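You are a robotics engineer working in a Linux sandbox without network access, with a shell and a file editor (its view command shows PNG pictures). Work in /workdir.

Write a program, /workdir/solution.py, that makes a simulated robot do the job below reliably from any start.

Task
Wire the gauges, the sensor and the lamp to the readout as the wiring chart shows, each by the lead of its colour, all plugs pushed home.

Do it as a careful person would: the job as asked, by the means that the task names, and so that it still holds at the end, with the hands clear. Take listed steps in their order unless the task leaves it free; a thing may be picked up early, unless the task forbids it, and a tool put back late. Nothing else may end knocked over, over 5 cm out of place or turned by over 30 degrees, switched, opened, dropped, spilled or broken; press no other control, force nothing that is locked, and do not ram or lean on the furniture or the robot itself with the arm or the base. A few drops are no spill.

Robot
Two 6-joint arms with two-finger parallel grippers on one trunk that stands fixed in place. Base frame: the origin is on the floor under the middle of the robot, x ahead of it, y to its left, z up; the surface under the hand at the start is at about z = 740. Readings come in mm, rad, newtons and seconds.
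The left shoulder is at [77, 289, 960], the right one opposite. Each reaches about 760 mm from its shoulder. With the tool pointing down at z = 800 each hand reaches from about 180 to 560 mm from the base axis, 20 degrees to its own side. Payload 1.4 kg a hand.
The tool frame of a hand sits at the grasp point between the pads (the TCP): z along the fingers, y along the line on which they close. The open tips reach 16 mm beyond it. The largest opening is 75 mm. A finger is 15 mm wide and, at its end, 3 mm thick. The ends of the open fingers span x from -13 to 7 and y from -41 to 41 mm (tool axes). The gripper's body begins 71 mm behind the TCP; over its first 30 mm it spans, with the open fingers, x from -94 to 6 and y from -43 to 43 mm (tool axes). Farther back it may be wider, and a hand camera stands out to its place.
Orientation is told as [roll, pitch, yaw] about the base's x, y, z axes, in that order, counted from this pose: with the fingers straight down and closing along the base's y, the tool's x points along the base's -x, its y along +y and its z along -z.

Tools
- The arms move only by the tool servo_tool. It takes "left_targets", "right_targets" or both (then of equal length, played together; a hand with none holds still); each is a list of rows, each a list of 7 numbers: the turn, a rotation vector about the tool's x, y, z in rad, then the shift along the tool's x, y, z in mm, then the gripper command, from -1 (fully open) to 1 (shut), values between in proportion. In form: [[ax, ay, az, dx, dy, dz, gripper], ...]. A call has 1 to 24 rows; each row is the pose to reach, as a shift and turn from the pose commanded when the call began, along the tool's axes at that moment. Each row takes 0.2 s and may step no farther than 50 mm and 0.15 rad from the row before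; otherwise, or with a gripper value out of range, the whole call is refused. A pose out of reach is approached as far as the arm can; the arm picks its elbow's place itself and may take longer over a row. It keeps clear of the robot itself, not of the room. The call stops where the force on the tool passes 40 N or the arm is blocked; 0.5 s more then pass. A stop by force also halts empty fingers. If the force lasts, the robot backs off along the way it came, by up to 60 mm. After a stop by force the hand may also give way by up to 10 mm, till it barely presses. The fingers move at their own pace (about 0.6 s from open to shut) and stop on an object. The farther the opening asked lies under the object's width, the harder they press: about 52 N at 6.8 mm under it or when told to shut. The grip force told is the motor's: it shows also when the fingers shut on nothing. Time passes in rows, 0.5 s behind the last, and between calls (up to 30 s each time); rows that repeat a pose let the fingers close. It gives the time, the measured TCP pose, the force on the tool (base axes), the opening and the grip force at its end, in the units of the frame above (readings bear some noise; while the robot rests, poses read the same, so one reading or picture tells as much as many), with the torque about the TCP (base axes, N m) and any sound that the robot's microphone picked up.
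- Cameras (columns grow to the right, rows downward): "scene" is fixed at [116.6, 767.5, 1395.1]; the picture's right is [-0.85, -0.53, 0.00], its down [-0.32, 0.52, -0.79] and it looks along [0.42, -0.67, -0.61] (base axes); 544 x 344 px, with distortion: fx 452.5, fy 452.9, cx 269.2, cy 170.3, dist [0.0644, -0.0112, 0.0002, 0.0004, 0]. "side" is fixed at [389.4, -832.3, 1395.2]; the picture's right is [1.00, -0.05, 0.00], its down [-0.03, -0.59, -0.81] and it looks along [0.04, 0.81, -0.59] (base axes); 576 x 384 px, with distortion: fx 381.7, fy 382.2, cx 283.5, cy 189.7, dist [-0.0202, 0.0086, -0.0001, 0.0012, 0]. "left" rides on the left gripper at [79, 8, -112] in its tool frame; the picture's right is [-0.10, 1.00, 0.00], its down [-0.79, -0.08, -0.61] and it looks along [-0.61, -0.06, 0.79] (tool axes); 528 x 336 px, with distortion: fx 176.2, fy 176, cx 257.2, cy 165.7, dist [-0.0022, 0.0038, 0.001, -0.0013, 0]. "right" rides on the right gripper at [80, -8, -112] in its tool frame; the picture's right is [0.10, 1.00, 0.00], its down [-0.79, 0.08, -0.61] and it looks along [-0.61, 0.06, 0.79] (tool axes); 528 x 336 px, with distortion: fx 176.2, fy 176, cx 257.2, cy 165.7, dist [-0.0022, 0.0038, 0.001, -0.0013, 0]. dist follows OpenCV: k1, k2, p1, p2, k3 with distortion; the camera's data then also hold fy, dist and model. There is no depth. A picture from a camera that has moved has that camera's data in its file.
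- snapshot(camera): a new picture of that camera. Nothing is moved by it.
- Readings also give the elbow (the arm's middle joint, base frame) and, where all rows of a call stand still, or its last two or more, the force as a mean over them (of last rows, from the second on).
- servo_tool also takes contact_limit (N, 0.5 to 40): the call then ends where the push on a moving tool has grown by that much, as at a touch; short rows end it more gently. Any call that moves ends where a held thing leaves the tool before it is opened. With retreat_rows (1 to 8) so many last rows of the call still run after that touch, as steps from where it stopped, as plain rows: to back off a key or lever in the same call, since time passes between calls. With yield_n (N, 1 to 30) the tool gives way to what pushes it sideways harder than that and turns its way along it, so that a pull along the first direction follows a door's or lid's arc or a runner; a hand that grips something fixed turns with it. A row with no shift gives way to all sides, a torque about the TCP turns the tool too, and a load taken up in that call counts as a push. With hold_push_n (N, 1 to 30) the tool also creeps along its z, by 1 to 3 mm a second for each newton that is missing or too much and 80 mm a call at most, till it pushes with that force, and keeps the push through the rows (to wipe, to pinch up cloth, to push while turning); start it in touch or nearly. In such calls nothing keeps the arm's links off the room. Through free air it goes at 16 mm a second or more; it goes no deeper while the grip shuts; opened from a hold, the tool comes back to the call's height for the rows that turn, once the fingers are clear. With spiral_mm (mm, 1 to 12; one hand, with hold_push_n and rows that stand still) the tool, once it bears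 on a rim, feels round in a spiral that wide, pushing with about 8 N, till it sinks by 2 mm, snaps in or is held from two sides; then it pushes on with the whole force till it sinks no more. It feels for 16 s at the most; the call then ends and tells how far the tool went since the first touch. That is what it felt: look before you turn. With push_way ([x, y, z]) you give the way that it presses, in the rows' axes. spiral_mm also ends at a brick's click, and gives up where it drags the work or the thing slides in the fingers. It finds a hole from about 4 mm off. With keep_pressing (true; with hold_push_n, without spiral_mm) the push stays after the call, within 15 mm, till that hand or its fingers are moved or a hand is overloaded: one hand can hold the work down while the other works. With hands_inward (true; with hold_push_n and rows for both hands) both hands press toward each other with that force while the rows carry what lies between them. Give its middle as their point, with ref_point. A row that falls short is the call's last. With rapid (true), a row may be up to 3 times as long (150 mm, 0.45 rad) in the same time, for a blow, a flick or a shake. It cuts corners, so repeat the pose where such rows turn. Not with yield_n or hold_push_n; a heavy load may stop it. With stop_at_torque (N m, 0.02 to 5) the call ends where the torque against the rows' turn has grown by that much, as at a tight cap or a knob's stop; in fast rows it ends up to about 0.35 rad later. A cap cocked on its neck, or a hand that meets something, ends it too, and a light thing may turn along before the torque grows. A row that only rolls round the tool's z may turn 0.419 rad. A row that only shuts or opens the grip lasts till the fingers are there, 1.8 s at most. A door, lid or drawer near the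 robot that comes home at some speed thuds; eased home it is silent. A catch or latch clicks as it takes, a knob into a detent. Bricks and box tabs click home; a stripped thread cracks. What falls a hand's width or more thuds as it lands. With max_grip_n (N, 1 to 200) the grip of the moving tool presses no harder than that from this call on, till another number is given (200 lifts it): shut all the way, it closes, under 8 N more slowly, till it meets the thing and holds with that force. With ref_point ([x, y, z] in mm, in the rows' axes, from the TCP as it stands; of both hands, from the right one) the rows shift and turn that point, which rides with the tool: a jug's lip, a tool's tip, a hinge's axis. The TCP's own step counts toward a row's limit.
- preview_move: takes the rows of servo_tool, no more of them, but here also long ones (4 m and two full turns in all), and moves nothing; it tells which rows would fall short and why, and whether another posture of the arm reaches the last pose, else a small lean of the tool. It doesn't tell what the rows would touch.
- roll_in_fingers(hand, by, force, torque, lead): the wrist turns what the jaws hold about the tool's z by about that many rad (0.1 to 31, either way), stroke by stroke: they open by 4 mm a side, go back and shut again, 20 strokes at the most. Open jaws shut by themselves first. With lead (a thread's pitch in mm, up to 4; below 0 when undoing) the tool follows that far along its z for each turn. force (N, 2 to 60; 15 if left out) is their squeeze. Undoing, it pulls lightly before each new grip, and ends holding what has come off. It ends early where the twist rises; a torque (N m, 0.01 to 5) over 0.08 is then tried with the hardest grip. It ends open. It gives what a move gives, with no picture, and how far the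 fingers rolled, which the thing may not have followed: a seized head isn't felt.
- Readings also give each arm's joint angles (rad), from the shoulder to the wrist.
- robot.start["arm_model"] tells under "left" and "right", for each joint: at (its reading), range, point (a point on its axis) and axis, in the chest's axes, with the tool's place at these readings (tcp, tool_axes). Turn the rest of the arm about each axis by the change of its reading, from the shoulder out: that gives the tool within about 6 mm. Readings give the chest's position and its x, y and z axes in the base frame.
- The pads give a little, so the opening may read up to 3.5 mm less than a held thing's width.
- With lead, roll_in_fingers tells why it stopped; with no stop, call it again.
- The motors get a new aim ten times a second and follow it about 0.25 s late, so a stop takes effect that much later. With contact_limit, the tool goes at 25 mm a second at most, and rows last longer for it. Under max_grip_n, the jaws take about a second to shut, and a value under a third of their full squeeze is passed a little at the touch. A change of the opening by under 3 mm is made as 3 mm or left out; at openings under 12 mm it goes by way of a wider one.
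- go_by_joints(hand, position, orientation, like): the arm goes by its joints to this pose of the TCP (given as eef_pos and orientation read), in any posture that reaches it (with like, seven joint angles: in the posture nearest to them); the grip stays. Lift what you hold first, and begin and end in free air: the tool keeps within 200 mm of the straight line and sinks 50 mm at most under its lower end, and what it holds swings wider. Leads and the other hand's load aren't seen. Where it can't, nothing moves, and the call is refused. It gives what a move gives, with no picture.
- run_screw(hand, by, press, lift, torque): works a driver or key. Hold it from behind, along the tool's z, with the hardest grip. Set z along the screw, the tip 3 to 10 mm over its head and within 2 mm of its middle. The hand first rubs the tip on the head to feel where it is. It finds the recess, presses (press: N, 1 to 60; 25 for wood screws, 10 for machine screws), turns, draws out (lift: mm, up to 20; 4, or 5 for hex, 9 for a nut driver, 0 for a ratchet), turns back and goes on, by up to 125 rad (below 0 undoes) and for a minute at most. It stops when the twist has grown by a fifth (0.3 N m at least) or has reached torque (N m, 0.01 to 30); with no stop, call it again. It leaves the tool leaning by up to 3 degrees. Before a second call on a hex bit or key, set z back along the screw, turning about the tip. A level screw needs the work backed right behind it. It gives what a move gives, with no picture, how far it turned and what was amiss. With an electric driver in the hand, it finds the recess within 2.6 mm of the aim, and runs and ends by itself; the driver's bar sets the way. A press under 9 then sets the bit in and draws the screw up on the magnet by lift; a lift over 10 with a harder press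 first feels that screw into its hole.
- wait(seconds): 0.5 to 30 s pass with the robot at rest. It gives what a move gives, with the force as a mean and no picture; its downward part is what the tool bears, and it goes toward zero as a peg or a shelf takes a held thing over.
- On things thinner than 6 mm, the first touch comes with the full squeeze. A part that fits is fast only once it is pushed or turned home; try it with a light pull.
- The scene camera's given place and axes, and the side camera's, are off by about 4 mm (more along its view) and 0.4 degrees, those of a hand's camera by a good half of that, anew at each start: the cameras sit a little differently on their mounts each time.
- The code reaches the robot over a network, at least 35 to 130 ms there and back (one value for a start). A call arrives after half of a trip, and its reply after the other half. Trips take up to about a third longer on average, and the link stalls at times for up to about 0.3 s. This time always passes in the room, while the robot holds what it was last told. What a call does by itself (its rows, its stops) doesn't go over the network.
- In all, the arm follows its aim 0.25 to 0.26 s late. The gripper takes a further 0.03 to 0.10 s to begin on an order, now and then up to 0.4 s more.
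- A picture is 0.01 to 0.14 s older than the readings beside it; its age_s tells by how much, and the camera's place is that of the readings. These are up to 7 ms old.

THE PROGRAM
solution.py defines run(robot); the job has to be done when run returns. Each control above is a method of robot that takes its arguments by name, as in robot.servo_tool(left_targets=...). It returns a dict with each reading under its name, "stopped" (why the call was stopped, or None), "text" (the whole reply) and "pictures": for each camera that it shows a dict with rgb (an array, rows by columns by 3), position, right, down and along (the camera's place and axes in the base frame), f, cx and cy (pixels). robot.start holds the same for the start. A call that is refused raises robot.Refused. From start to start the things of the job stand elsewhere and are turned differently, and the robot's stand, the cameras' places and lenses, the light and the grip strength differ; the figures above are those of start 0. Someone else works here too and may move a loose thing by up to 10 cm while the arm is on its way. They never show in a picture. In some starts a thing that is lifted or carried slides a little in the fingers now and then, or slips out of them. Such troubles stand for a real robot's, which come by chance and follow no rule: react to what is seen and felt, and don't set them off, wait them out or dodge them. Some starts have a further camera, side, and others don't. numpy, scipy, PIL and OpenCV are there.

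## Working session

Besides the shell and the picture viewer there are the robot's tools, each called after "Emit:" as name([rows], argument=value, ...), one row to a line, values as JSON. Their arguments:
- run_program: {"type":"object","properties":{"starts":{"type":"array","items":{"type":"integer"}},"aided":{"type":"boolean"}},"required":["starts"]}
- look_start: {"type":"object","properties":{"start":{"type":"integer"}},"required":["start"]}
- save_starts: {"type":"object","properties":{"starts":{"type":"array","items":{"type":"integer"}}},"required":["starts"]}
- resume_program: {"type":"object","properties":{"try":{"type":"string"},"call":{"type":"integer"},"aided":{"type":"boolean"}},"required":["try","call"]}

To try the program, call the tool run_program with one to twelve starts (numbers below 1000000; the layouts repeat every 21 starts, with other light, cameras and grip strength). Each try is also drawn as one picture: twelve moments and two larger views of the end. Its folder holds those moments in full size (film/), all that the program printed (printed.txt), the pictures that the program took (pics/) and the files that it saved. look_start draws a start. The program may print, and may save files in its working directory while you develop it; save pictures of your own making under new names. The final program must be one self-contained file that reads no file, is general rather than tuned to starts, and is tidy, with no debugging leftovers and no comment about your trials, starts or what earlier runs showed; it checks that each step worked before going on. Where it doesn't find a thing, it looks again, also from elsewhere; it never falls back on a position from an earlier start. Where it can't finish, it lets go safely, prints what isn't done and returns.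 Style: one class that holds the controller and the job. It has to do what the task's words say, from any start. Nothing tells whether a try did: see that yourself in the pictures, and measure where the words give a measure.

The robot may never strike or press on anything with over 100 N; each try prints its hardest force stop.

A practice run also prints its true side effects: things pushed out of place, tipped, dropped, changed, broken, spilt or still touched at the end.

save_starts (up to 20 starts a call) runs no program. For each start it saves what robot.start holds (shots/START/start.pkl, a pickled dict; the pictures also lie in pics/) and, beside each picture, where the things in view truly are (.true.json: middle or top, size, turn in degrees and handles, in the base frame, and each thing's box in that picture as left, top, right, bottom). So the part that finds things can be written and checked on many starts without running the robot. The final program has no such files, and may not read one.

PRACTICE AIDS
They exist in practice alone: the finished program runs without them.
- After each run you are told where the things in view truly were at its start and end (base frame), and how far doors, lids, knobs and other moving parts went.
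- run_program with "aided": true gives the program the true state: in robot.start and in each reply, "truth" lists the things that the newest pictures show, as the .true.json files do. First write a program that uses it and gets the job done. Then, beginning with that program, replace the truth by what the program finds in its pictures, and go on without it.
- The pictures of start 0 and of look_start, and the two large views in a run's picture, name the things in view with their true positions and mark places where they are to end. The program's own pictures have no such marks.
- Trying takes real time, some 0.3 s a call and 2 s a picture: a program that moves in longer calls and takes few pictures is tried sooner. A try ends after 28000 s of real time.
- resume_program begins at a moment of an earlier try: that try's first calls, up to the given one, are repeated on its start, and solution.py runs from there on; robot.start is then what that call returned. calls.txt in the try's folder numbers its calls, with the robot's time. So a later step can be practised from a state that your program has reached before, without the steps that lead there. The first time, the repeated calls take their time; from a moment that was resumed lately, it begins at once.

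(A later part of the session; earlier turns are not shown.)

```bash
cd /workdir && sh build.sh; wc -l wiring.py && cat src/30_job.py 2>/dev/null | head -700 || ls src
```

```text
1934 wiring.py
# ---------------------------------------------------------------- the controller and the job

class Wiring:
    """The controller and the job.

    The arms' readings are some millimetres and degrees off.  Every picture of the bench from a
    hand's camera gives a fix on that error, and all goals are true poses in the bench frame.
    """

    def __init__(self, robot):
        self.robot, self.reading = robot, robot.start
        self.to_bench = np.eye(4)               # from the base frame
        self.chain = {}
        self.aim = {}                           # the pose last commanded, as it is to be read
        self.opening = dict.fromkeys(HANDS, FULL_OPENING)
        self.fixes = {}
        self.error_model = {}
        self.mounting = {hand: find_mounting(self.in_tool_frame(hand, robot.start["pictures"][hand]))
                         for hand in HANDS}
        self.held = dict.fromkeys(HANDS)        # the plug's pose in the tool frame
        self.seated = {}                        # socket: colour
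        self.maps = {colour: np.zeros(MAP_SHAPE, np.float32) for colour in PIN_LENGTH}
        self.charted = np.zeros(MAP_SHAPE, bool)
        self.colour = None                      # of the lead in work
        self.target = None                      # the socket in work
        self.tether = None                      # where that lead leaves its seated plug
        self.loose = []                         # its plugs that lie on the table
        self.rests = []                         # where they have been laid before
        self.fair_push = USUAL_PUSH             # the most that its plug should need
        self.heard = set()

    # ------------------------------------------------------------ where the hands are

    def set_bench(self, bench):
        start = self.robot.start
        self.to_bench = inverse(bench)
        chest = self.to_bench @ pose(np.transpose(start["chest axes"]), start["chest position"])
        for hand in HANDS:
            self.chain[hand] = Chain.of(start["arm_model"][hand], chest)
            self.aim[hand], self.fixes[hand] = self.read(hand), []

    def find_bench(self):
        """Locate the bench with the fixed cameras; tells whether a hand's camera bears that out.

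        If not, the hands move out of the picture and it looks again.
        """
        pictures = [picture for name, picture in self.robot.start["pictures"].items() if name not in HANDS]
        for _ in range(3):
            self.set_bench(locate_bench([View.of(picture) for picture in pictures]))
            if max([self.look(hand).backing for hand in HANDS]) > 4 * LEAST_BACKING:
                return True
            for hand in HANDS:
                with suppress(Trouble):
                    self.glide(hand, shift(-20, SIDE[hand] * 70, 0) @ self.where(hand))
            pictures = [self.robot.snapshot(camera=name)["pictures"][name]
                        for name in self.robot.start["pictures"] if name not in HANDS]
        return False

    def read(self, hand):
        rotation = Rotation.from_euler("xyz", self.reading[f"{hand}_orientation"]).as_matrix()
        return self.to_bench @ pose(rotation * (-1, 1, -1), self.reading[f"{hand}_eef_pos"])

    def note(self, reply):
        self.reading = reply
        self.heard.update(sound for sound in ("snap", "pop") if sound in reply["text"].partition("heard")[2])

    def angles(self, hand):
        return np.array(self.reading[f"{hand}_joint angles"])[JOINTS]

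    def width(self, hand):
        return self.reading[f"{hand}_gripper_width"]

    def error_causes(self, hand, angles):
        """How offsets of the joints, the tool and the bench move the tool, each scaled to its size."""
        tool, jacobian = self.chain[hand].jacobian(angles)
        bench = np.eye(6)
        bench[:3, 3:] = np.cross(np.eye(3), tool[:3, 3]).T
        return np.hstack([jacobian * np.radians([0.5, 0.5, 0.7, 2, 2, 2]),
                          np.kron(np.eye(2), tool[:3, :3]) * sizes(3, 1.5),
                          bench * sizes((10, 10, 2), (0.2, 0.2, 1.5))])

    @staticmethod
    def error_link(first, second):
        """The covariance between the errors in two postures, each given as (angles, causes)."""
        distance = np.sum((first[0] - second[0]) ** 2)
        local = np.exp(-distance / 0.8) + 0.2 * np.exp(-distance / 0.03)
        return first[1] @ second[1].T + local * spread(1.5, 0.5)

    def add_fix(self, hand, error, covariance):
        angles, fixes = self.angles(hand), self.fixes[hand]
        for fix in fixes:
            fix[2] += spread(0.4, 0.1) * np.exp(-np.sum((fix[0][0] - angles) ** 2))
        fixes.append([(angles, self.error_causes(hand, angles)), error, covariance])
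        del fixes[:-50]
        links = np.block([[self.error_link(a[0], b[0]) + a[2] * (a is b) for b in fixes]
                          for a in fixes])
        self.error_model[hand] = np.linalg.inv(links)

    def error(self, hand, angles):
        """The nudge from the read pose to the true one in a posture, and its covariance."""
        posture, fixes = (angles, self.error_causes(hand, angles)), self.fixes[hand]
        covariance = self.error_link(posture, posture)
        if not fixes:
            return np.zeros(6), covariance
        links = np.hstack([self.error_link(posture, fix[0]) for fix in fixes])
        gain = links @ self.error_model[hand]
        return gain @ np.concatenate([fix[1] for fix in fixes]), covariance - gain @ links.T

    def where(self, hand):
        return nudge(self.read(hand), self.error(hand, self.angles(hand))[0])

    def posture_for(self, hand, goal):
        """The pose to be read and the joint angles that truly put the tool at the goal, or None."""
        chain = self.chain[hand]
        angles = chain.solve(goal)
        for _ in range(2):
            if angles is None:
                return None
            read = nudge(goal, -self.error(hand, angles)[0])
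            angles = chain.solve(read, angles)
        return None if angles is None else (read, angles)

    def reach(self, hand, goal):
        posture = self.posture_for(hand, goal)
        if posture is None:
            raise Trouble(f"the {hand} hand cannot reach its goal")
        return posture

    def spheres(self, hand):
        spheres = self.chain[hand].spheres(self.angles(hand), self.width(hand))
        spheres[:, :3] = carry(self.where(hand) @ inverse(self.read(hand)), spheres[:, :3])
        return spheres

    # ------------------------------------------------------------ looking

    def in_tool_frame(self, hand, picture):
        return View.of(picture).moved(inverse(self.read(hand)) @ self.to_bench)

    def look(self, hand):
        """A view from the hand's camera at rest, set right by the bench wherever that shows."""
        for _ in range(5):
            before = self.read(hand)
            self.note(self.robot.wait(seconds=0.5))
            if np.linalg.norm(difference(self.read(hand), before)[:3]) < 2:
                break
        self.aim[hand] = self.read(hand)
        return self.place(hand, self.robot.snapshot(camera=hand)["pictures"][hand])

    def place(self, hand, picture):
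        tool = self.where(hand)
        view = self.in_tool_frame(hand, picture).moved(tool @ shift(self.mounting[hand]))
        for other in HANDS:
            view.block(self.spheres(other))
        for corners in hand_hulls(self.width(hand)):
            view.cover(carry(tool, corners))
        if self.held[hand] is not None:
            view.block([(*carry(tool @ self.held[hand], (0, 0, z)), 13) for z in (-30, -15, 0, 15)])
        doubt = self.error(hand, self.angles(hand))[1] + spread(1.5, 0.5)
        correction, covariance, backing = register(view, tool[:3, 3], doubt)
        if backing >= LEAST_BACKING:
            self.add_fix(hand, difference(correction @ tool, self.read(hand)), 2 * covariance)
        return replace(view.moved(self.where(hand) @ inverse(tool)), backing=backing)

    def look_at_table(self, hand):
        """A view that leaves out the plugs that are in."""
        view = self.look(hand)
        view.block([(*carry(socket_frame(name), (0, 0, z)), 11) for name in self.seated for z in (-9, -23)])
        return view

    def tour(self, hand, viewpoints):
        """Go to each of these viewpoints that has room, and pause there."""
        for x, y, z, heading, tilt in viewpoints:
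            goal = tool_pose((x, SIDE[hand] * y, z), SIDE[hand] * heading, tilt)
            if self.room(hand, [goal], GRASP_OPENING) > 5:
                self.opening[hand] = GRASP_OPENING
                self.travel(hand, goal)
                yield

    # ------------------------------------------------------------ moving

    def servo(self, hand, poses, pressing=False, **options):
        """Play poses, as they are to be read; tells whether all were played.

        In free air the poses count from where the tool is, so its lag does not add up.
        """
        for first in range(0, len(poses), 24):
            rows = [twist_of(inverse(self.aim[hand]) @ goal)[[3, 4, 5, 0, 1, 2]].tolist()
                    + [1 - 2 * self.opening[hand] / FULL_OPENING] for goal in poses[first:first + 24]]
            try:
                self.note(self.robot.servo_tool(**{f"{hand}_targets": rows}, **options))
            except self.robot.Refused as refusal:
                raise Trouble(f"a move was refused ({refusal})") from refusal
            short = self.reading["stopped"] or "out of reach" in self.reading["text"]
            self.aim[hand] = self.read(hand) if short else poses[first + len(rows) - 1]
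            if self.held[hand] is not None and self.width(hand) < THINNEST:
                self.held[hand] = None
                raise Trouble(f"the {self.colour} lead has slipped out")
            if self.reading["stopped"]:
                return False
        if not pressing:
            self.aim[hand] = self.read(hand)
        return True

    def glide(self, hand, *goals, step=20, **options):
        """Move straight through true poses."""
        poses = [self.aim[hand]]
        for goal in goals:
            poses += between(poses[-1], self.reach(hand, goal)[0], step, 0.1)
        return self.servo(hand, poses[1:], **options)

    def grip(self, hand, opening, force=200):
        self.opening[hand] = opening
        self.servo(hand, [self.aim[hand]] * 2, pressing=True, max_grip_n=force)

    def obstacles(self):
        boxes = [*HOUSINGS.values(), *FITTINGS, CHART_ROOM]
        for name, (length, half) in product(self.seated, ((32, 8), (46, 3))):
            x, y, z = SOCKETS[name]
            boxes.append((x - length, x, y - half, y + half, z + half) if name in DEVICE_SOCKETS
                         else (x - half, x + half, y - half, y + half, z + length))
        low, high = box_limits(boxes)
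        shelf = carry(self.to_bench, np.reshape(SHELF, (3, 2)).T)
        return np.vstack([low, shelf[0]]), np.vstack([high, shelf[1]])

    def clearance(self, hand, angles, opening, held=None):
        """How far the arm in this posture, with what it holds, keeps off everything that stands."""
        chain = self.chain[hand]
        read = chain.links(angles)[0]
        tool = nudge(read, self.error(hand, angles)[0])
        spheres = chain.spheres(angles, opening)
        spheres[:, :3] = carry(tool @ inverse(read), spheres[:, :3])
        over_table = (spheres[:, 2] - spheres[:, 3])[spheres[:, 3] > 7].min()
        if held is not None:
            plug = carry(tool @ held, [(0, 0, -9), (0, 0, 9), (0, 0, 26)])
            spheres = np.vstack([spheres, np.c_[plug, (9, 9, 3)]])
        return min(over_table, (box_distance(spheres[:, :3], *self.obstacles()) - spheres[:, 3]).min())

    def room(self, hand, goals, opening):
        """The least clearance (mm) or joint slack (degrees) at these poses; -1 if out of reach."""
        least = np.inf
        for goal in goals:
            posture = self.posture_for(hand, goal)
            if posture is None:
                return -1
            least = min(least, self.chain[hand].slack(posture[1]),
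                        self.clearance(hand, posture[1], opening))
            if least < 0:
                break
        return least

    def spare_lead(self, tool, held):
        """How much farther the tool could take a held lead from its seated end."""
        if self.tether is None:
            return np.inf
        tail = tool[:3, 3] - 40 * (tool @ held)[:3, 2]
        return LEAD_SPAN - np.linalg.norm(held[:3, 3]) - np.linalg.norm(tail - self.tether)

    def raised(self, hand, tool, height, back):
        """A pose lifted to this height and drawn back, within the span of a lead that is plugged in."""
        way = back * unit(self.chain[hand].points[0, :2] - tool[:2, 3])
        tool = shift(*way, max(0, height - tool[2, 3])) @ tool
        if self.held[hand] is None or self.tether is None:
            return tool
        lack = np.clip(15 - self.spare_lead(tool, self.held[hand]), 0, 50)
        return shift(*1.5 * lack * unit(self.tether[:2] - tool[:2, 3]), 0) @ tool

    def travel(self, hand, goal, via=()):
        """Rise, swing over by way of the poses `via`, and come down to the goal."""
        chain, here, held = self.chain[hand], self.where(hand), self.held[hand]
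        opening = self.opening[hand] if held is None else 16
        plug = held if self.holds_plug(hand) else None
        y0, y1 = sorted((here[1, 3], goal[1, 3]))
        crossing = any(y0 - ARCHES[0] < SOCKETS[name][1] < y1 + ARCHES[0]
                       for name, colour in self.seated.items() if held is None or colour != self.colour)
        low = ARCHES[1] if crossing and apart(here, goal) > 70 else 100
        best = (-np.inf, None, None)
        detour = [shift(0, SIDE[hand] * 110, 0) @ nudge(here, difference([*via, goal][0], here) / 2)]
        for height, back, first in ((low, 0, []), (low + 60, 0, []), (low, 40, []), (low + 60, 60, []),
                                    (low - 30, 0, []), (low, 0, detour), (low + 40, 0, detour),
                                    (70, 30, []), (240, 0, []), (250, 130, [])):
            raised = [self.raised(hand, p, height, back) for p in (here, *first, *via, goal)]
            stops = [self.posture_for(hand, p) for p in (*raised, goal)]
            if any(stops[k] is None for k in (0, -2, -1)):
                continue
            over = [stops[0][1]]
            for _, angles in filter(None, stops[1:-1]):
                over += list(np.linspace(over[-1], angles,
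                                         2 + int(np.abs(angles - over[-1]).max() / 0.1)))[1:]
            ends = [chain.solve(p, stop[1])
                    for stop, end in ((stops[0], self.read(hand)), (stops[-2], stops[-1][0]))
                    for p in between(stop[0], end, 20, 1)[:-1]]
            if any(angles is None for angles in ends):
                continue
            way = [chain.links(angles)[0] for angles in over]
< truncated lines 297-419 >
...r score, other in find_plugs(view, self.colour, plug[:2, 3], 130)
                      if score > 0.75]
            if all(apart(plug, other) > 50 for other in others):
                found = find_propped(view, self.colour, plug)
            if not found:
                raise Trouble(f"the {self.colour} plug is not where it was", others)
        guesses = plug_guesses(view, min(found, key=lambda other: apart(plug, other)),
                               self.error(hand, self.angles(hand))[1][2, 2])
        for height in (30, 17, 0, None):
            for k, (plug, doubt, score) in enumerate(guesses):
                plug, doubt, share = fit_plug(view, self.colour, plug, doubt + spread(0.6, 1))
                guesses[k] = (plug, doubt, score + share)
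            plug = max(guesses, key=lambda guess: guess[2])[0]
            if height is None:
                return plug, tool
            tool = self.grasp_pose(unrolled(plug), *way)
            if self.room(hand, [tool], self.opening[hand]) < -0.9:
                raise Trouble(f"there is no room round the {self.colour} plug", [unrolled(plug)])
            self.glide(hand, shift(0, 0, height) @ tool, step=10 if height else 4)
            view = self.look(hand)

    def pick(self, hand, plug, way):
        """Lift a lying plug; tells whether it is held deep and flat.

        A plug that stands on edge is taken again with the hand rolled about it, and a cable that
        lies close by is let out by gripping higher.
        """
        self.opening[hand] = opening = opening_for(way)
        plug, tool = self.close_in(hand, plug, way)
        plug, roll = unrolled(plug), np.copysign(REGRIP_ROLL, roll_of(plug))
        rolled = [shift(0, 0, 1.5) @ plug @ turn([0, 0, angle]) @ inverse(plug) @ tool
                  for angle in (roll, -roll)]
        regrips = [goal for goal in rolled if self.room(hand, [goal], opening) > 0]
        regrips.append(shift(0, 0, 4.5) @ tool)
        while True:
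            held = inverse(self.where(hand)) @ plug
            self.grip(hand, 0)
            if self.width(hand) < FLAT_WIDTH or not regrips:
                break
            self.grip(hand, opening)
            self.glide(hand, regrips.pop(0))
        if not self.holds_plug(hand):
            raise Trouble(f"the fingers missed the {self.colour} plug")
        self.lift(hand, held)
        return bool(regrips)

    def holds_plug(self, hand):
        return PLUG_WIDTHS[0] < self.width(hand) < PLUG_WIDTHS[1]

    def lift(self, hand, held):
        self.held[hand] = squared(held)
        self.maps[self.colour][:] = 0
        self.loose = []
        self.glide(hand, shift(0, 0, 40) @ self.where(hand))

    def pinch(self, hand, spot, length, way):
        """Take a lead by its cable, this far from a plug, at a spot that is given like a lying plug."""
        self.opening[hand] = opening_for(way)
        self.travel(hand, shift(0, 0, HOVER) @ self.grasp_pose(spot, *way))
        for height in (25, 10):
            score, spot = find_cable(self.look_at_table(hand), self.colour, spot)
            alike = [other for other in CABLE_WAYS if abs(wrap(other[1] - way[1])) < 40]
            way = score > 0.3 and self.plan_grasp(hand, spot, [way, *alike], 0)
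            if not way:
                raise Trouble(f"the {self.colour} lead is not where it can be taken")
            tool, self.opening[hand] = self.grasp_pose(spot, *way), opening_for(way)
            self.glide(hand, shift(0, 0, height) @ tool, step=10)
        for height in range(4, -17, -3):
            self.glide(hand, shift(0, 0, height) @ tool, pressing=True)
            if self.where(hand)[2, 3] - tool[2, 3] > height + 2.2:
                break
        self.grip(hand, 0)
        if not THINNEST < self.width(hand) < 9:
            raise Trouble(f"the fingers missed the {self.colour} lead")
        ahead = lying_plug(*tool[:2, 3], heading_of(tool) - 180 * (abs(way[1]) > 90))
        self.rests.append(spot @ shift(0, 0, min(length, 130)))
        self.lift(hand, inverse(tool) @ ahead @ shift(0, 0, min(length, 130)))
        return False

    def easy_lie(self, hand, place):
        """The best place for a plug of the lead in work, and its easiest heading at this place.

        A lead that is held by its cable keeps its shape if it is only drawn a short way.
        """
        side = SIDE[hand]
        if self.tether is not None:
            y = self.tether[1]
            return np.array([80, y + side * 180]), bearing(place - (-30, y + side * 70))
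        if self.held[hand] is None or self.holds_plug(hand) or not self.rests:
            return np.array([120, side * 290]), side * 15
        return self.rests[-1][:2, 3], heading_of(self.rests[-1])

    def plan_rest(self, hand):
        """The tool's pose to lay the held plug in a free place, where it can be taken from behind."""
        gaps, held, side = self.gaps(1), self.held[hand], SIDE[hand]
        shoulder = self.chain[hand].points[0]
        flip = 180 * (pin_angle(held) > 45)
        slope = np.radians(0 if flip else max(0, pin_angle(held) + 42))
        laid = (shift(min(0, 5 - 30 * np.sin(slope)), 0, 0) @ turn([0, slope, 0])
                @ turn([0, 0, np.radians(flip)]) @ inverse(held))
        options = []
        for x, y in product(range(20, 221, 25), range(170, 471, 25)):
            place = np.array([x, side * y])
            best, easy = self.easy_lie(hand, place)
            cost = (0.15 * np.linalg.norm(place - best)
                    + sum(max(0, 50 - np.linalg.norm(place - other[:2, 3])) for other in self.rests))
            for roll in range(-90, 91, 15):
                if abs(wrap(roll + flip)) > 105:
                    continue
                plug = lying_plug(*place, bearing(place - shoulder[:2]) + roll)
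                line = carry(plug, [(0, 0, z) for z in (-140, -40, -20, 0, 20, 50)])
                free = at_places(gaps, line[1:-1])
                options.append((cost + 4 * max(0, 32 - free[1:].min()) + max(0, 15 - free[0])
                                + 0.5 * max(0, abs(wrap(heading_of(plug) - easy)) - 15)
                                + 1.5 * max(0, 50 - off_housings(line[3:]).min())
                                + max(0, TABLE[0] + 30 - line[0, 0])
                                + 3 * max(0, 55 - self.spare_lead(plug @ laid, held)), plug))
        options.sort(key=lambda option: option[0])
        fit = self.fit_ways()[0]
        for way, swing, count in ((fit, 15, 60), (fit, 0, 120), (FROM_BEHIND[1], 0, 400)):
            for _, plug in options[:count]:
                tools = (self.grasp_pose(plug, *way), plug @ laid)
                swung = [self.grasp_pose(plug, way[0], yaw) for yaw in (swing, -swing)]
                if (self.room(hand, [*tools, *(shift(0, 0, 90) @ tool for tool in tools)], 40) > 6
                        and self.room(hand, swung, GRASP_OPENING) > 1):
                    self.rests.append(plug)
                    return plug @ laid
        raise Trouble(f"there is no place to lay the {self.colour} plug")

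    def put_down(self, hand):
        """Lay the held lead out; a plug that dangles from its cable is drawn straight."""
        tool, place = self.plan_rest(hand), self.rests[-1][:2, 3]
        above = start = shift(0, 0, 30) @ tool
        if not self.holds_plug(hand):
            way = place - tool[:2, 3]
            beyond = shift(*way, np.linalg.norm(way) + 20) @ tool
            if self.room(hand, between(above, beyond, 25, 1), 16) > 15:
                start = beyond
        elif self.tether is None:
            self.hoist(hand, place)
            self.loose = self.rests[-1:]
        self.travel(hand, start)
        self.glide(hand, above)
        self.look(hand)
        self.glide(hand, shift(0, 0, 1) @ tool, step=10)
        self.let_go(hand, GRASP_OPENING)
        self.glide(hand, shift(0, 0, 40) @ tool)

    def let_go(self, hand, opening):
        self.held[hand] = None
        self.grip(hand, opening)

    def fit_ways(self):
        return FOR_DEVICE if self.target in DEVICE_SOCKETS else FOR_READOUT

    def picks(self, hand, plugs):
        """The ways to pick up one of these plugs, the best first, as (ready, action, arguments)."""
        gaps, choices = self.gaps(0), []
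        for plug in plugs:
            choices += [(max(0, 25 - at_places(gaps, plug[:3, 3])) + extra, plug, ways) for extra, ways in
                        ((0, self.fit_ways()), (4, FROM_BEHIND), (8, FROM_AHEAD), (25, ASKEW))]
        for _, plug, ways in sorted(choices, key=lambda choice: choice[0]):
            way = self.plan_grasp(hand, plug, ways, 8 if ways is ASKEW else 3)
            if way:
                looped = self.tether is not None and not -25 < SIDE[hand] * heading_of(plug) < 110
                yield ways is self.fit_ways() and (bool(self.rests) or not looped), self.pick, (plug, way)

    def pinches(self, hand, shunned):
        """The ways to take the lead in work by its cable, the nearest to a loose plug first."""
        gaps, choices = self.gaps(0), []
        plugs = self.loose or [lying_plug(*self.easy_lie(hand, np.zeros(2))[0], 0)]
        for spot in cable_spots(self.maps[self.colour]):
            plug = min(plugs, key=lambda other: apart(other, spot))
            if spot[:3, 2] @ (plug - spot)[:3, 3] < 0:
                spot = spot @ turn([np.pi, 0, 0])
            length = apart(plug, spot)
            span = 0 if self.tether is None else np.linalg.norm(spot[:3, 3] - self.tether)
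            if span and carry(inverse(spot), plug[:3, 3])[2] < 0.85 * length:
                length = max(length, LEAD_SPAN - span)
            if (apart(plug, spot) > 35 and max(span, length) < LEAD_SPAN and not shunned(plug)
                    and at_places(gaps, spot[:3, 3]) > 12):
                choices.append((length, spot))
        for margin, (length, spot) in product((6, 1), sorted(choices, key=lambda choice: choice[0])[:24]):
            way = self.plan_grasp(hand, spot, CABLE_WAYS, margin)
            if way:
                yield False, self.pinch, (spot, length, way)

    def options(self, hand):
        """The ways to take the lead in work, the best first.

        A lead keeps its bend and loops unless the plug from which it bends outward goes in first.
        """
        def shunned(plug):
            return (self.tether is None and len(self.rests) < 3
                    and SIDE[hand] * bend_of(plug, self.maps[self.colour]) < -10)

        yield from self.picks(hand, [plug for plug in self.loose if not shunned(plug)])
        yield from self.pinches(hand, shunned)
        yield from self.picks(hand, [plug for plug in self.loose if shunned(plug)])

    def fetch(self, hand, failures):
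        """Take a loose plug so that it can go in, or else lay it better; tells which was done.

        After failures, it looks from elsewhere and passes over the options that seemed best.
        """
        skip = (failures + 1) // 3
        if failures > 1 or not (self.loose and any(self.options(hand))):
            for _ in self.survey(hand, failures // 2):
                if len(self.loose) > (self.tether is None) and any(self.options(hand)):
                    break
        options = list(islice(self.options(hand), skip + 1))
        if not options:
            raise Trouble(f"no {self.colour} plug is found within reach")
        ready, action, arguments = options[skip % len(options)]
        if action(hand, *arguments) and ready:
            if abs(pin_angle(self.held[hand]) + 92 - self.fit_ways()[0][0]) < 9:
                return True
        self.put_down(hand)
        return False

    # ------------------------------------------------------------ clearing a socket of the readout

    def view_socket(self, hand, aside):
        """Look down on the socket in work, from this far aside; gives the way to wipe a cable off it."""
        place = SOCKETS[self.target][:2] + aside
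        outward = unit(place - self.chain[hand].points[0, :2])
        for ahead, tilt, height in ((50, 0, 180), (30, 15, 180), (10, 25, 180), (50, 0, 220)):
            goal = tool_pose((*(place + ahead * outward), height), bearing(outward), tilt)
            if self.room(hand, [goal], GRASP_OPENING) > 5:
                self.opening[hand] = GRASP_OPENING
                self.travel(hand, goal)
                return cable_by_socket(self.look(hand), self.target)
        return None

    def wipe(self, hand, line):
        """Draw the shut fingers over the socket in work along a line, or as near to it as there is room."""
        socket = np.array(SOCKETS[self.target], float)
        outward = bearing(socket[:2] - self.chain[hand].points[0, :2])
        for swerve, share, tilt, swing in product((0, 25, -25, 50, -50), (1, 0.7), (20, 5), (0, 40, -40)):
            way = carry(turn([0, 0, np.radians(swerve)]), (*line, 0))
            tool = tool_pose((0, 0, 0), outward + swing, tilt)
            tips = carry(tool, FINGERTIPS)
            tool = shift(socket - (*tips.mean(0)[:2], tips[:, 2].min())) @ tool
            start, end = shift(-WIPE_START * unit(way)) @ tool, shift(share * way) @ tool
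            if self.room(hand, shift(0, 0, 6) @ [start, *between(start, end, 10, 1)], 0) > 1:
                self.opening[hand] = 0
                self.travel(hand, shift(0, 0, 35) @ start)
                self.look(hand)
                self.glide(hand, *shift(0, 0, -4) @ [start, end], shift(0, 0, 35) @ end, step=8)
                return

    def clear_socket(self, hand):
        """Wipe off the cables that lie where the next plug is to stand.

        One that is high above it is out of the way in a view from aside; one that keeps coming
        back is wiped across the socket.
        """
        for stroke in WIPES:
            way = self.view_socket(hand, np.zeros(2))
            if way is None or self.view_socket(hand, -70 * way) is None:
                return
            self.wipe(hand, stroke * way)

    # ------------------------------------------------------------ plugging in

    def check_held(self, hand):
        """Measure the plug's pose in the fingers anew; gives the line of sight to it."""
        view = self.look(hand).moved(inverse(self.where(hand)))
        if not self.holds_plug(hand):
            raise Trouble(f"the {self.colour} plug has slipped out")
        held, clear = find_held(view, self.colour, self.held[hand])
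        if clear > 2:
            self.held[hand] = held
        return unit((held[:3, 3] - view.eye) * (1, 0, 1))

    def room_to_plug(self, hand, socket):
        tools = [socket @ shift(0, 0, z) @ inverse(self.held[hand]) for z in (-16, -55)]
        return np.clip(self.room(hand, tools, RELEASE_OPENING), -1, 10)

    def plan_socket(self, hand, name):
        """The socket's frame, turned about its axis and leant a little to give the arm room.

        At the readout the slack hangs in the hand's heading, so that should not point at its other end.
        """
```

```bash
cd /workdir && ls src src_041 && cat build.sh && cat stub.py && cat harness.py
```

```text
src:
00_head.py
10_vision.py
20_plugs.py
30_job.py
40_run.py

src_041:
00_head.py
10_vision.py
20_plugs.py
30_job.py
40_run.py
#!/bin/sh
cd /workdir; cat src/*.py > wiring.py
import sys; sys.path.insert(0,'/workdir')
from harness import *
def run(robot):
    LIMIT[0]=1500
    with suppress(Enough): Dev(robot).wire()
"""Development wrapper: logs, overlays, states for resuming."""
import inspect, re, pickle, os, glob, numpy as np, cv2, time
import wiring
from wiring import *
import builtins
LOG=[None]
def print(*a):
    if LOG[0] is None: builtins.print(*a)
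    else: builtins.print(*a,file=LOG[0],flush=True)
wiring.print=print
np.set_printoptions(precision=1,suppress=True,linewidth=220)
LAST={}
def tap(name):
    f=getattr(wiring,name)
    def g(*a,**k): LAST[name]=r=f(*a,**k); return r
    setattr(wiring,name,g)
for n in ('register','find_held','find_plugs','find_cable'): tap(n)
def overlay(view,k=2,extra=(),edges=True):
    im=cv2.resize((255*(view.rgb/255)**.75).astype(np.uint8),None,fx=k,fy=k,interpolation=cv2.INTER_CUBIC)
    def dots(P,c):
        for u in (view.project(P)+.5)*k-.5:
            if np.isfinite(u).all() and abs(u).max()<5000: cv2.circle(im,tuple(int(round(x*16)) for x in u),12,c,-1,cv2.LINE_AA,4)
    if edges:
        P=bench_edges(view)[0]
        if len(P): dots(P,(255,0,255))
        dots(np.array([p for p in SOCKETS.values() if (p-view.eye)@view.frame[:3,2]>20]).reshape(-1,3),(0,255,0))
    for plug in extra:
        dots(carry(plug,box_outline(np.zeros(3),PLUG_HALF,PLUG_ROUNDING,carry(inverse(plug),view.eye),3)[0]),(0,255,255)); dots(carry(plug,[(0,0,z) for z in (18,22,26,30)]),(255,255,0))
    return im
class Enough(Exception): pass
LIMIT=[1e9]
class Spy:
    def __init__(s,robot,job): s._r=robot; s._j=job; s.start=robot.start; s.Refused=robot.Refused; s.n=0; s.truth=None
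    def __getattr__(s,name):
        f=getattr(s._r,name)
        def call(**kw):
            r=f(**kw); s.n+=1; s.truth=r.get('truth')
            m=re.search(r'heard[^\n]*',r['text'])
            if m: print('   SOUND',s.n,m[0][:70])
            if r.get('stopped'): print('   STOP',s.n,r['stopped'])
            elif 'out of reach' in r['text']: print('   REACH',s.n)
            s._j.watch()
            if r.get('t',0)>LIMIT[0]: print('TIME LIMIT'); raise Enough
            return r
        return call
def lie(p): return '%s h%.0f'%(p[:2,3].round(),heading_of(p))
def hd(p): return '%s a%.0f'%(p[[0,2],3],pin_angle(p))
class Dev(Wiring):
    def __init__(s,robot,state=None):
        spy=Spy(robot,s); s.k=0; LOG[0]=open('log.txt','w')
        if state:
            s.__dict__.update(pickle.load(open(glob.glob(f'/workdir/runs/{state[0]}*/state_{state[1]}.pkl')[0],'rb'))); s.robot=spy; spy.n=s.calls
        else: super().__init__(spy); pickle.dump(robot.start,open('start.pkl','wb'))
    def mark(s,name):
        s.calls=s.robot.n
        if name.endswith('held') and os.path.exists(f'state_{name}.pkl'): name+=str(s.calls)
        print('MARK',name,'call',s.calls,'t',s.reading['t'],'look',s.k)
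        d={k:v for k,v in s.__dict__.items() if k not in('robot','last','raw')}; d['reading']={k:v for k,v in s.reading.items() if k!='pictures'}
        pickle.dump(d,open(f'state_{name}.pkl','wb'))
    def place(s,hand,picture):
        tool=s.where(hand); view=super().place(hand,picture); c,_,backing=LAST['register']; corr=difference(c@tool,tool)
        s.k+=1; s.last=view
        print(f'  look {s.k} {hand} call {s.robot.n} backing',round(backing),'corr',corr[:3],np.degrees(corr[3:]),s.versus(hand))
        v=replace(view,rgb=view.rgb.astype(np.uint8),blocked=view.blocked.astype(np.uint8))
        pickle.dump(dict(view=v,raw={k:x for k,x in picture.items() if k!='rgb'},reading={k:x for k,x in s.reading.items() if k!='pictures'},hand=hand,tool=s.where(hand),read=s.read(hand),held=s.held[hand],truth=s.truth(),colour=s.colour,mount=s.mounting[hand],width=s.width(hand),seated=dict(s.seated)),open(f'look_{s.k:03d}.pkl','wb'))
        return view
    def truth(s):
        if not s.robot.truth: return []
        O=pickle.load(open('/workdir/O.pkl','rb'))[int(os.getcwd().split('start')[-1].split('_')[0])%21]
        return [(t['name'],np.array(t['centre'])-(*O[:2],740),t['yaw'],t['tilt']) for t in s.robot.truth if t['name'].endswith('plug')]
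    def versus(s,hand):
        T=s.truth()
        if not T or s.held[hand] is None: return ''
        P=s.where(hand)@s.held[hand]; t=min(T,key=lambda t:np.linalg.norm(t[1]-P[:3,3]))
        mid=(PIN_LENGTH[t[0].split()[0]]-12)/2
        return 'T-e %s tilt %d/%.0f'%((carry(inverse(P),t[1])-(0,0,mid)).round(1),t[3],np.degrees(np.arccos(abs(P[2,2]))))
    def survey(s,hand,first):
        for _ in super().survey(hand,first):
            print('  survey',s.k,*['%.2f %s;'%(c,lie(p)) for c,p in LAST['find_plugs']]); yield
    def pick(s,hand,plug,way):
        print('  PICK',lie(plug),way,'t',s.reading['t']); r=super().pick(hand,plug,way); print('  held',s.k,r,'w',s.width(hand),hd(s.held[hand]),s.versus(hand)); return r
    def close_in(s,hand,plug,way):
        r=super().close_in(hand,plug,way); print('  closed roll %.0f pitch %.0f bend %.0f'%(roll_of(r[0]),np.degrees(np.arcsin(-r[0][2,2])),bend_of(plug,s.maps[s.colour]))); return r
    def tour(s,hand,vps):
        for _ in super().tour(hand,vps):
            yield
            if vps is CHECKPOINTS: print('  inspect',s.k,{n[:4]:round(float(x),1) for n,c in s.seated.items() if (x:=seated_share(s.last,n,c)) is not None})
    def sweep(s,hand,socket,*way):
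        print('  SWEEP',way); super().sweep(hand,socket,*way)
    def pinch(s,hand,spot,length,way):
        print('  PINCH len %.0f'%length,'at',lie(spot),way); super().pinch(hand,spot,length,way); print('  held',s.k,'w',s.width(hand)); return False
    def plan_rest(s,hand):
        t=super().plan_rest(hand); print('  REST',lie(t@s.held[hand])); return t
    def check_held(s,hand,*a):
        r=super().check_held(hand,*a); print('  check',s.k,'clear %.1f w'%LAST['find_held'][1],s.width(hand),hd(LAST['find_held'][0]),s.versus(hand)); return r
    def plan_socket(s,hand,name):
        s.mark(f'{name}_held'); f=super().plan_socket(hand,name); print('  socket',name,'heading %.0f'%heading_of(f),'lean %.0f'%np.degrees(np.arccos(min(1,f[:3,2]@socket_frame(name)[:3,2])))); return f
    def grip(s,hand,opening,*a):
        super().grip(hand,opening,*a)
        if opening==0: print('  grip w',s.width(hand))
    def watch(s):
        T=s.truth(); W=s.__dict__.setdefault('watched',{})
        for name,c in s.seated.items():
            fr=socket_frame(name); C=[t for t in T if t[0].startswith(c)]
            if not C: continue
            t=min(C,key=lambda t:np.linalg.norm(t[1]-carry(fr,(0,0,-16))))
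            p=np.r_[carry(inverse(fr),t[1])+(0,0,16-(PIN_LENGTH[c]-12)/2),t[3]/3]
            if np.linalg.norm(p[:3])>60: continue
            if name not in W or np.abs(W[name]-p).max()>1.2:
                W[name]=p; print('  WATCH',s.robot.n,name,p[:3].round(),t[3],[f.function for f in inspect.stack(0)[3:9] if f.filename.endswith('wiring.py')])
    def view_socket(s,hand,aside):
        k=s.k; r=super().view_socket(hand,aside); print('  peep',s.k if s.k>k else 'NONE',s.target,r if r is None else r.round(2).tolist()); return r
    def wipe(s,hand,line):
        n=s.robot.n; super().wipe(hand,line); print('  WIPE',line.round(),'calls',s.robot.n-n)
    def line_up(s,hand,socket,*a):
        r=super().line_up(hand,socket,*a); print('  lined',r,hd(s.held[hand]),s.versus(hand)); return r
    def plan_landing(s,hand,place):
        r=super().plan_landing(hand,place); print('  landing',r); return r
    def fetch(s,hand,failures):
        s.mark(f'fetch{s.robot.n}'); return super().fetch(hand,failures)
    def insert(s,hand):
        try: super().insert(hand)
        finally:
            if s.target in s.seated: s.mark(f'{s.target}_done'); print('DONE',s.target,'t',s.reading['t'])
    def seat(s,hand,socket,*a):
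        s.heard.discard('snap'); r=super().seat(hand,socket,*a); s.heard.discard('snap'); return r
    def let_go(s,hand,opening):
        if opening==RELEASE_OPENING and getattr(s,'target',None): s.seated[s.target]=s.colour; s.watch()
        super().let_go(hand,opening)
    def press(s,hand,socket,spot,force,*a):
        r=super().press(hand,socket,spot,force,*a)
        T=[t for t in s.truth() if t[0].startswith(s.colour)]; tr=''
        if T:
            t=min(T,key=lambda t:np.linalg.norm(t[1]-socket[:3,3])); tr='true %s %d'%((carry(inverse(socket),t[1])+(0,0,16+PIN_LENGTH[s.colour]-(PIN_LENGTH[s.colour]-12)/2)).round(),t[3])
        if abs(force)>4 or 'snap' in s.heard: print('  press',force,s.pin_place(hand,socket).round(1),'F',(s.reading[hand+'_ft_force']@socket[:3,:3]).round(),'snap' in s.reading['text'],tr)
        return r
def pivoted(held,angle):
    P=np.array([-5,0,2.5]); return shift(P)@turn([0,np.radians(angle-pin_angle(held)),0])@shift(-P)@held
def getlook(run,k):
    d=pickle.load(open(glob.glob(f'/workdir/runs/{run}*/look_{k:03d}.pkl')[0],'rb')); v=d['view']; d['view']=replace(v,rgb=v.rgb.astype(np.float32),blocked=v.blocked.astype(np.float32))
    for c in hand_hulls(d['width']): d['view'].cover(carry(d['tool'],c))
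    return d
```

```bash
cd /workdir && sed -n 295,422p src/30_job.py
```

```text
            room = min([self.clearance(hand, angles, opening, plug) - 15 for angles in over]
                       + [chain.slack(angles) - 4 for angles in over[1:]]
                       + [4 * self.clearance(hand, angles, opening) for angles in ends])
            if held is not None and self.tether is not None:
                spare = [self.spare_lead(p, held) for p in (self.read(hand), stops[-1][0], *way)]
                room = min(room, min(spare) - min(0, min(spare[:2]) - 15))
            if room > best[0]:
                best = (room, way, stops)
            if room > 0:
                break
        room, way, stops = best
        if room < -12:
            raise Trouble(f"the {hand} hand finds no free way")
        poses = [self.aim[hand]]
        for waypoint in (stops[0][0], *way[1:-1], stops[-2][0], stops[-1][0]):
            poses += between(poses[-1], waypoint, 35, 0.14)
        if not self.servo(hand, poses[1:]) or apart(self.read(hand), poses[-1]) > 30:
            raise Trouble(f"the {hand} hand was stopped on its way")

    def crane_pose(self, hand, place):
        """A pose high over a place on the table, or as near to that as the arm has room."""
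        outward = unit(place - self.chain[hand].points[0, :2])
        for back, tilt in product(sorted(range(-90, 211, 30), key=abs), (50, 70, 30)):
            goal = tool_pose((*(place - back * outward), CRANE_HEIGHT), bearing(outward), tilt)
            if self.room(hand, [goal, shift(0, 0, -90) @ goal], 16) > 16:
                return goal
        raise Trouble(f"the {hand} hand has no room to lift the {self.colour} lead")

    def plan_landing(self, hand, place):
        """Where to set a lead's far end down, for it to lie free once the held end is at the place."""
        gaps, side, costs = self.gaps(1), SIDE[hand], {}
        for x, out in product(range(70, 151, 20), range(150, 331, 20)):
            y = side * min(side * place[1] + out, 500)
            trail = np.array([(x - 10, y - side * drag, 0) for drag in range(20, 111, 15)])
            costs[x, y] = (np.maximum(0, 35 - at_places(gaps, trail)).mean()
                           + np.maximum(0, 85 - off_housings(trail)).mean()
                           + 0.1 * abs(abs(y - place[1]) - 275) + 0.1 * abs(x - 90))
        return np.array(min(costs, key=costs.get))

    def hoist(self, hand, place):
        """Lift a loose lead clear of everything and let its far end down, on the way to the place."""
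        landing = self.plan_landing(hand, place)
        pin = (self.crane_pose(hand, landing) @ self.held[hand])[:2, 2]
        top = self.crane_pose(hand, landing + OVERHANG * pin)
        self.travel(hand, top, [self.crane_pose(hand, self.where(hand)[:2, 3])])
        self.note(self.robot.wait(seconds=0.5))
        self.glide(hand, shift(0, 0, -90) @ top, step=25)

    def bear(self, hand, goals, point, force):
        """Command true poses, and as much more as the soft arm gives to a push at the point.

        Poses on the way that are out of reach are left out.
        """
        chain, poses = self.chain[hand], [self.aim[hand]]
        for goal in [goal for goal in goals[:-1] if self.posture_for(hand, goal)] + goals[-1:]:
            angles = self.reach(hand, goal)[1]
            torques = chain.jacobian(angles)[1].T @ np.r_[force, np.cross(point - goal[:3, 3], force)]
            poses += between(poses[-1], chain.links(angles + (1 + FLEX) * torques / STIFFNESS)[0], 20, 0.1)
        return self.servo(hand, poses[1:], pressing=True)

    # ------------------------------------------------------------ finding the leads

    def chart_table(self, view):
        """Enter what the view shows of the table into the maps of the leads."""
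        grid, pixels, seen = table_map(view, LEAD_RADIUS, MAP_STEP)
        seen &= np.linalg.norm(grid - view.eye, axis=-1) < 3.2 * view.eye[2]
        self.charted |= seen
        for colour in PIN_LENGTH:
            marks = sample(likeness(view.rgb, colour).astype(np.float32), pixels) * seen
            if colour == "black":
                marks *= long_marks(marks > 0.3, 50 / MAP_STEP)
            self.maps[colour][seen] = marks[seen]

    def gaps(self, wary):
        """A map of the distance to the other leads and, if wary, to what has not been seen."""
        others = np.max([marks for colour, marks in self.maps.items() if colour != self.colour], 0)
        free = (others < 0.35) & (self.charted | (not wary))
        return MAP_STEP * np.minimum(cv2.distanceTransform(np.uint8(free), cv2.DIST_L2, 3), 99)

    def survey(self, hand, first):
        """Look over the hand's side of the table for loose plugs, pausing after each look.

        Of two sightings of one plug, the nearer counts.
        """
        sightings = [(0, plug) for plug in self.loose]
        for _ in self.tour(hand, np.roll(VIEWPOINTS, -first, 0)):
            view = self.look_at_table(hand)
            self.chart_table(view)
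            sightings += [(np.linalg.norm(plug[:3, 3] - view.eye), plug)
                          for _, plug in find_plugs(view, self.colour)]
            self.loose = [plug for distance, plug in sightings
                          if not any(d < distance and apart(plug, other) < 22 for d, other in sightings)]
            yield

    # ------------------------------------------------------------ taking a plug

    @staticmethod
    def grasp_pose(plug, tilt, yaw):
        """The tool's pose on a lying plug; with no yaw, the camera is on the side of the lead."""
        dip = max(0, -np.degrees(np.arcsin(plug[2, 2])) * np.cos(np.radians(yaw)))
        tool = tool_pose((0, 0, 0), heading_of(plug) + yaw, tilt - dip)
        x, y, z = carry(plug, (0, 0, -6))
        depth = np.interp(tilt, (25, 35), (4, 6)) + carry(tool, FINGERTIPS)[:, 2].min()
        return shift(*(x, y) - carry(tool, GRIP_POINT)[:2], z - depth) @ tool

    def plan_grasp(self, hand, plug, ways, margin=3):
        """The first of these ways that has room, or None."""
        for way in ways:
            tool = self.grasp_pose(plug, *way)
            outward = shift(*2 * margin * unit(tool[:2, 3] - self.chain[hand].points[0, :2]), 0)
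            if (self.room(hand, [shift(0, 0, z) @ tool for z in (0, 45, 90)], opening_for(way)) > margin
                    and self.posture_for(hand, outward @ tool)):
                return way
        return None

    def close_in(self, hand, plug, way):
        """Come down on a lying plug, looking again on the way; gives its pose and the tool's."""
        self.travel(hand, shift(0, 0, HOVER) @ self.grasp_pose(plug, *way))
        view = self.look_at_table(hand)
        found = [other for _, other in find_plugs(view, self.colour, plug[:2, 3], 30)
                 if other[:3, 2] @ plug[:3, 2] > 0.8]
        if not found:
            others = [other for score, other in find_plugs(view, self.colour, plug[:2, 3], 130)
                      if score > 0.75]
            if all(apart(plug, other) > 50 for other in others):
                found = find_propped(view, self.colour, plug)
            if not found:
                raise Trouble(f"the {self.colour} plug is not where it was", others)
```

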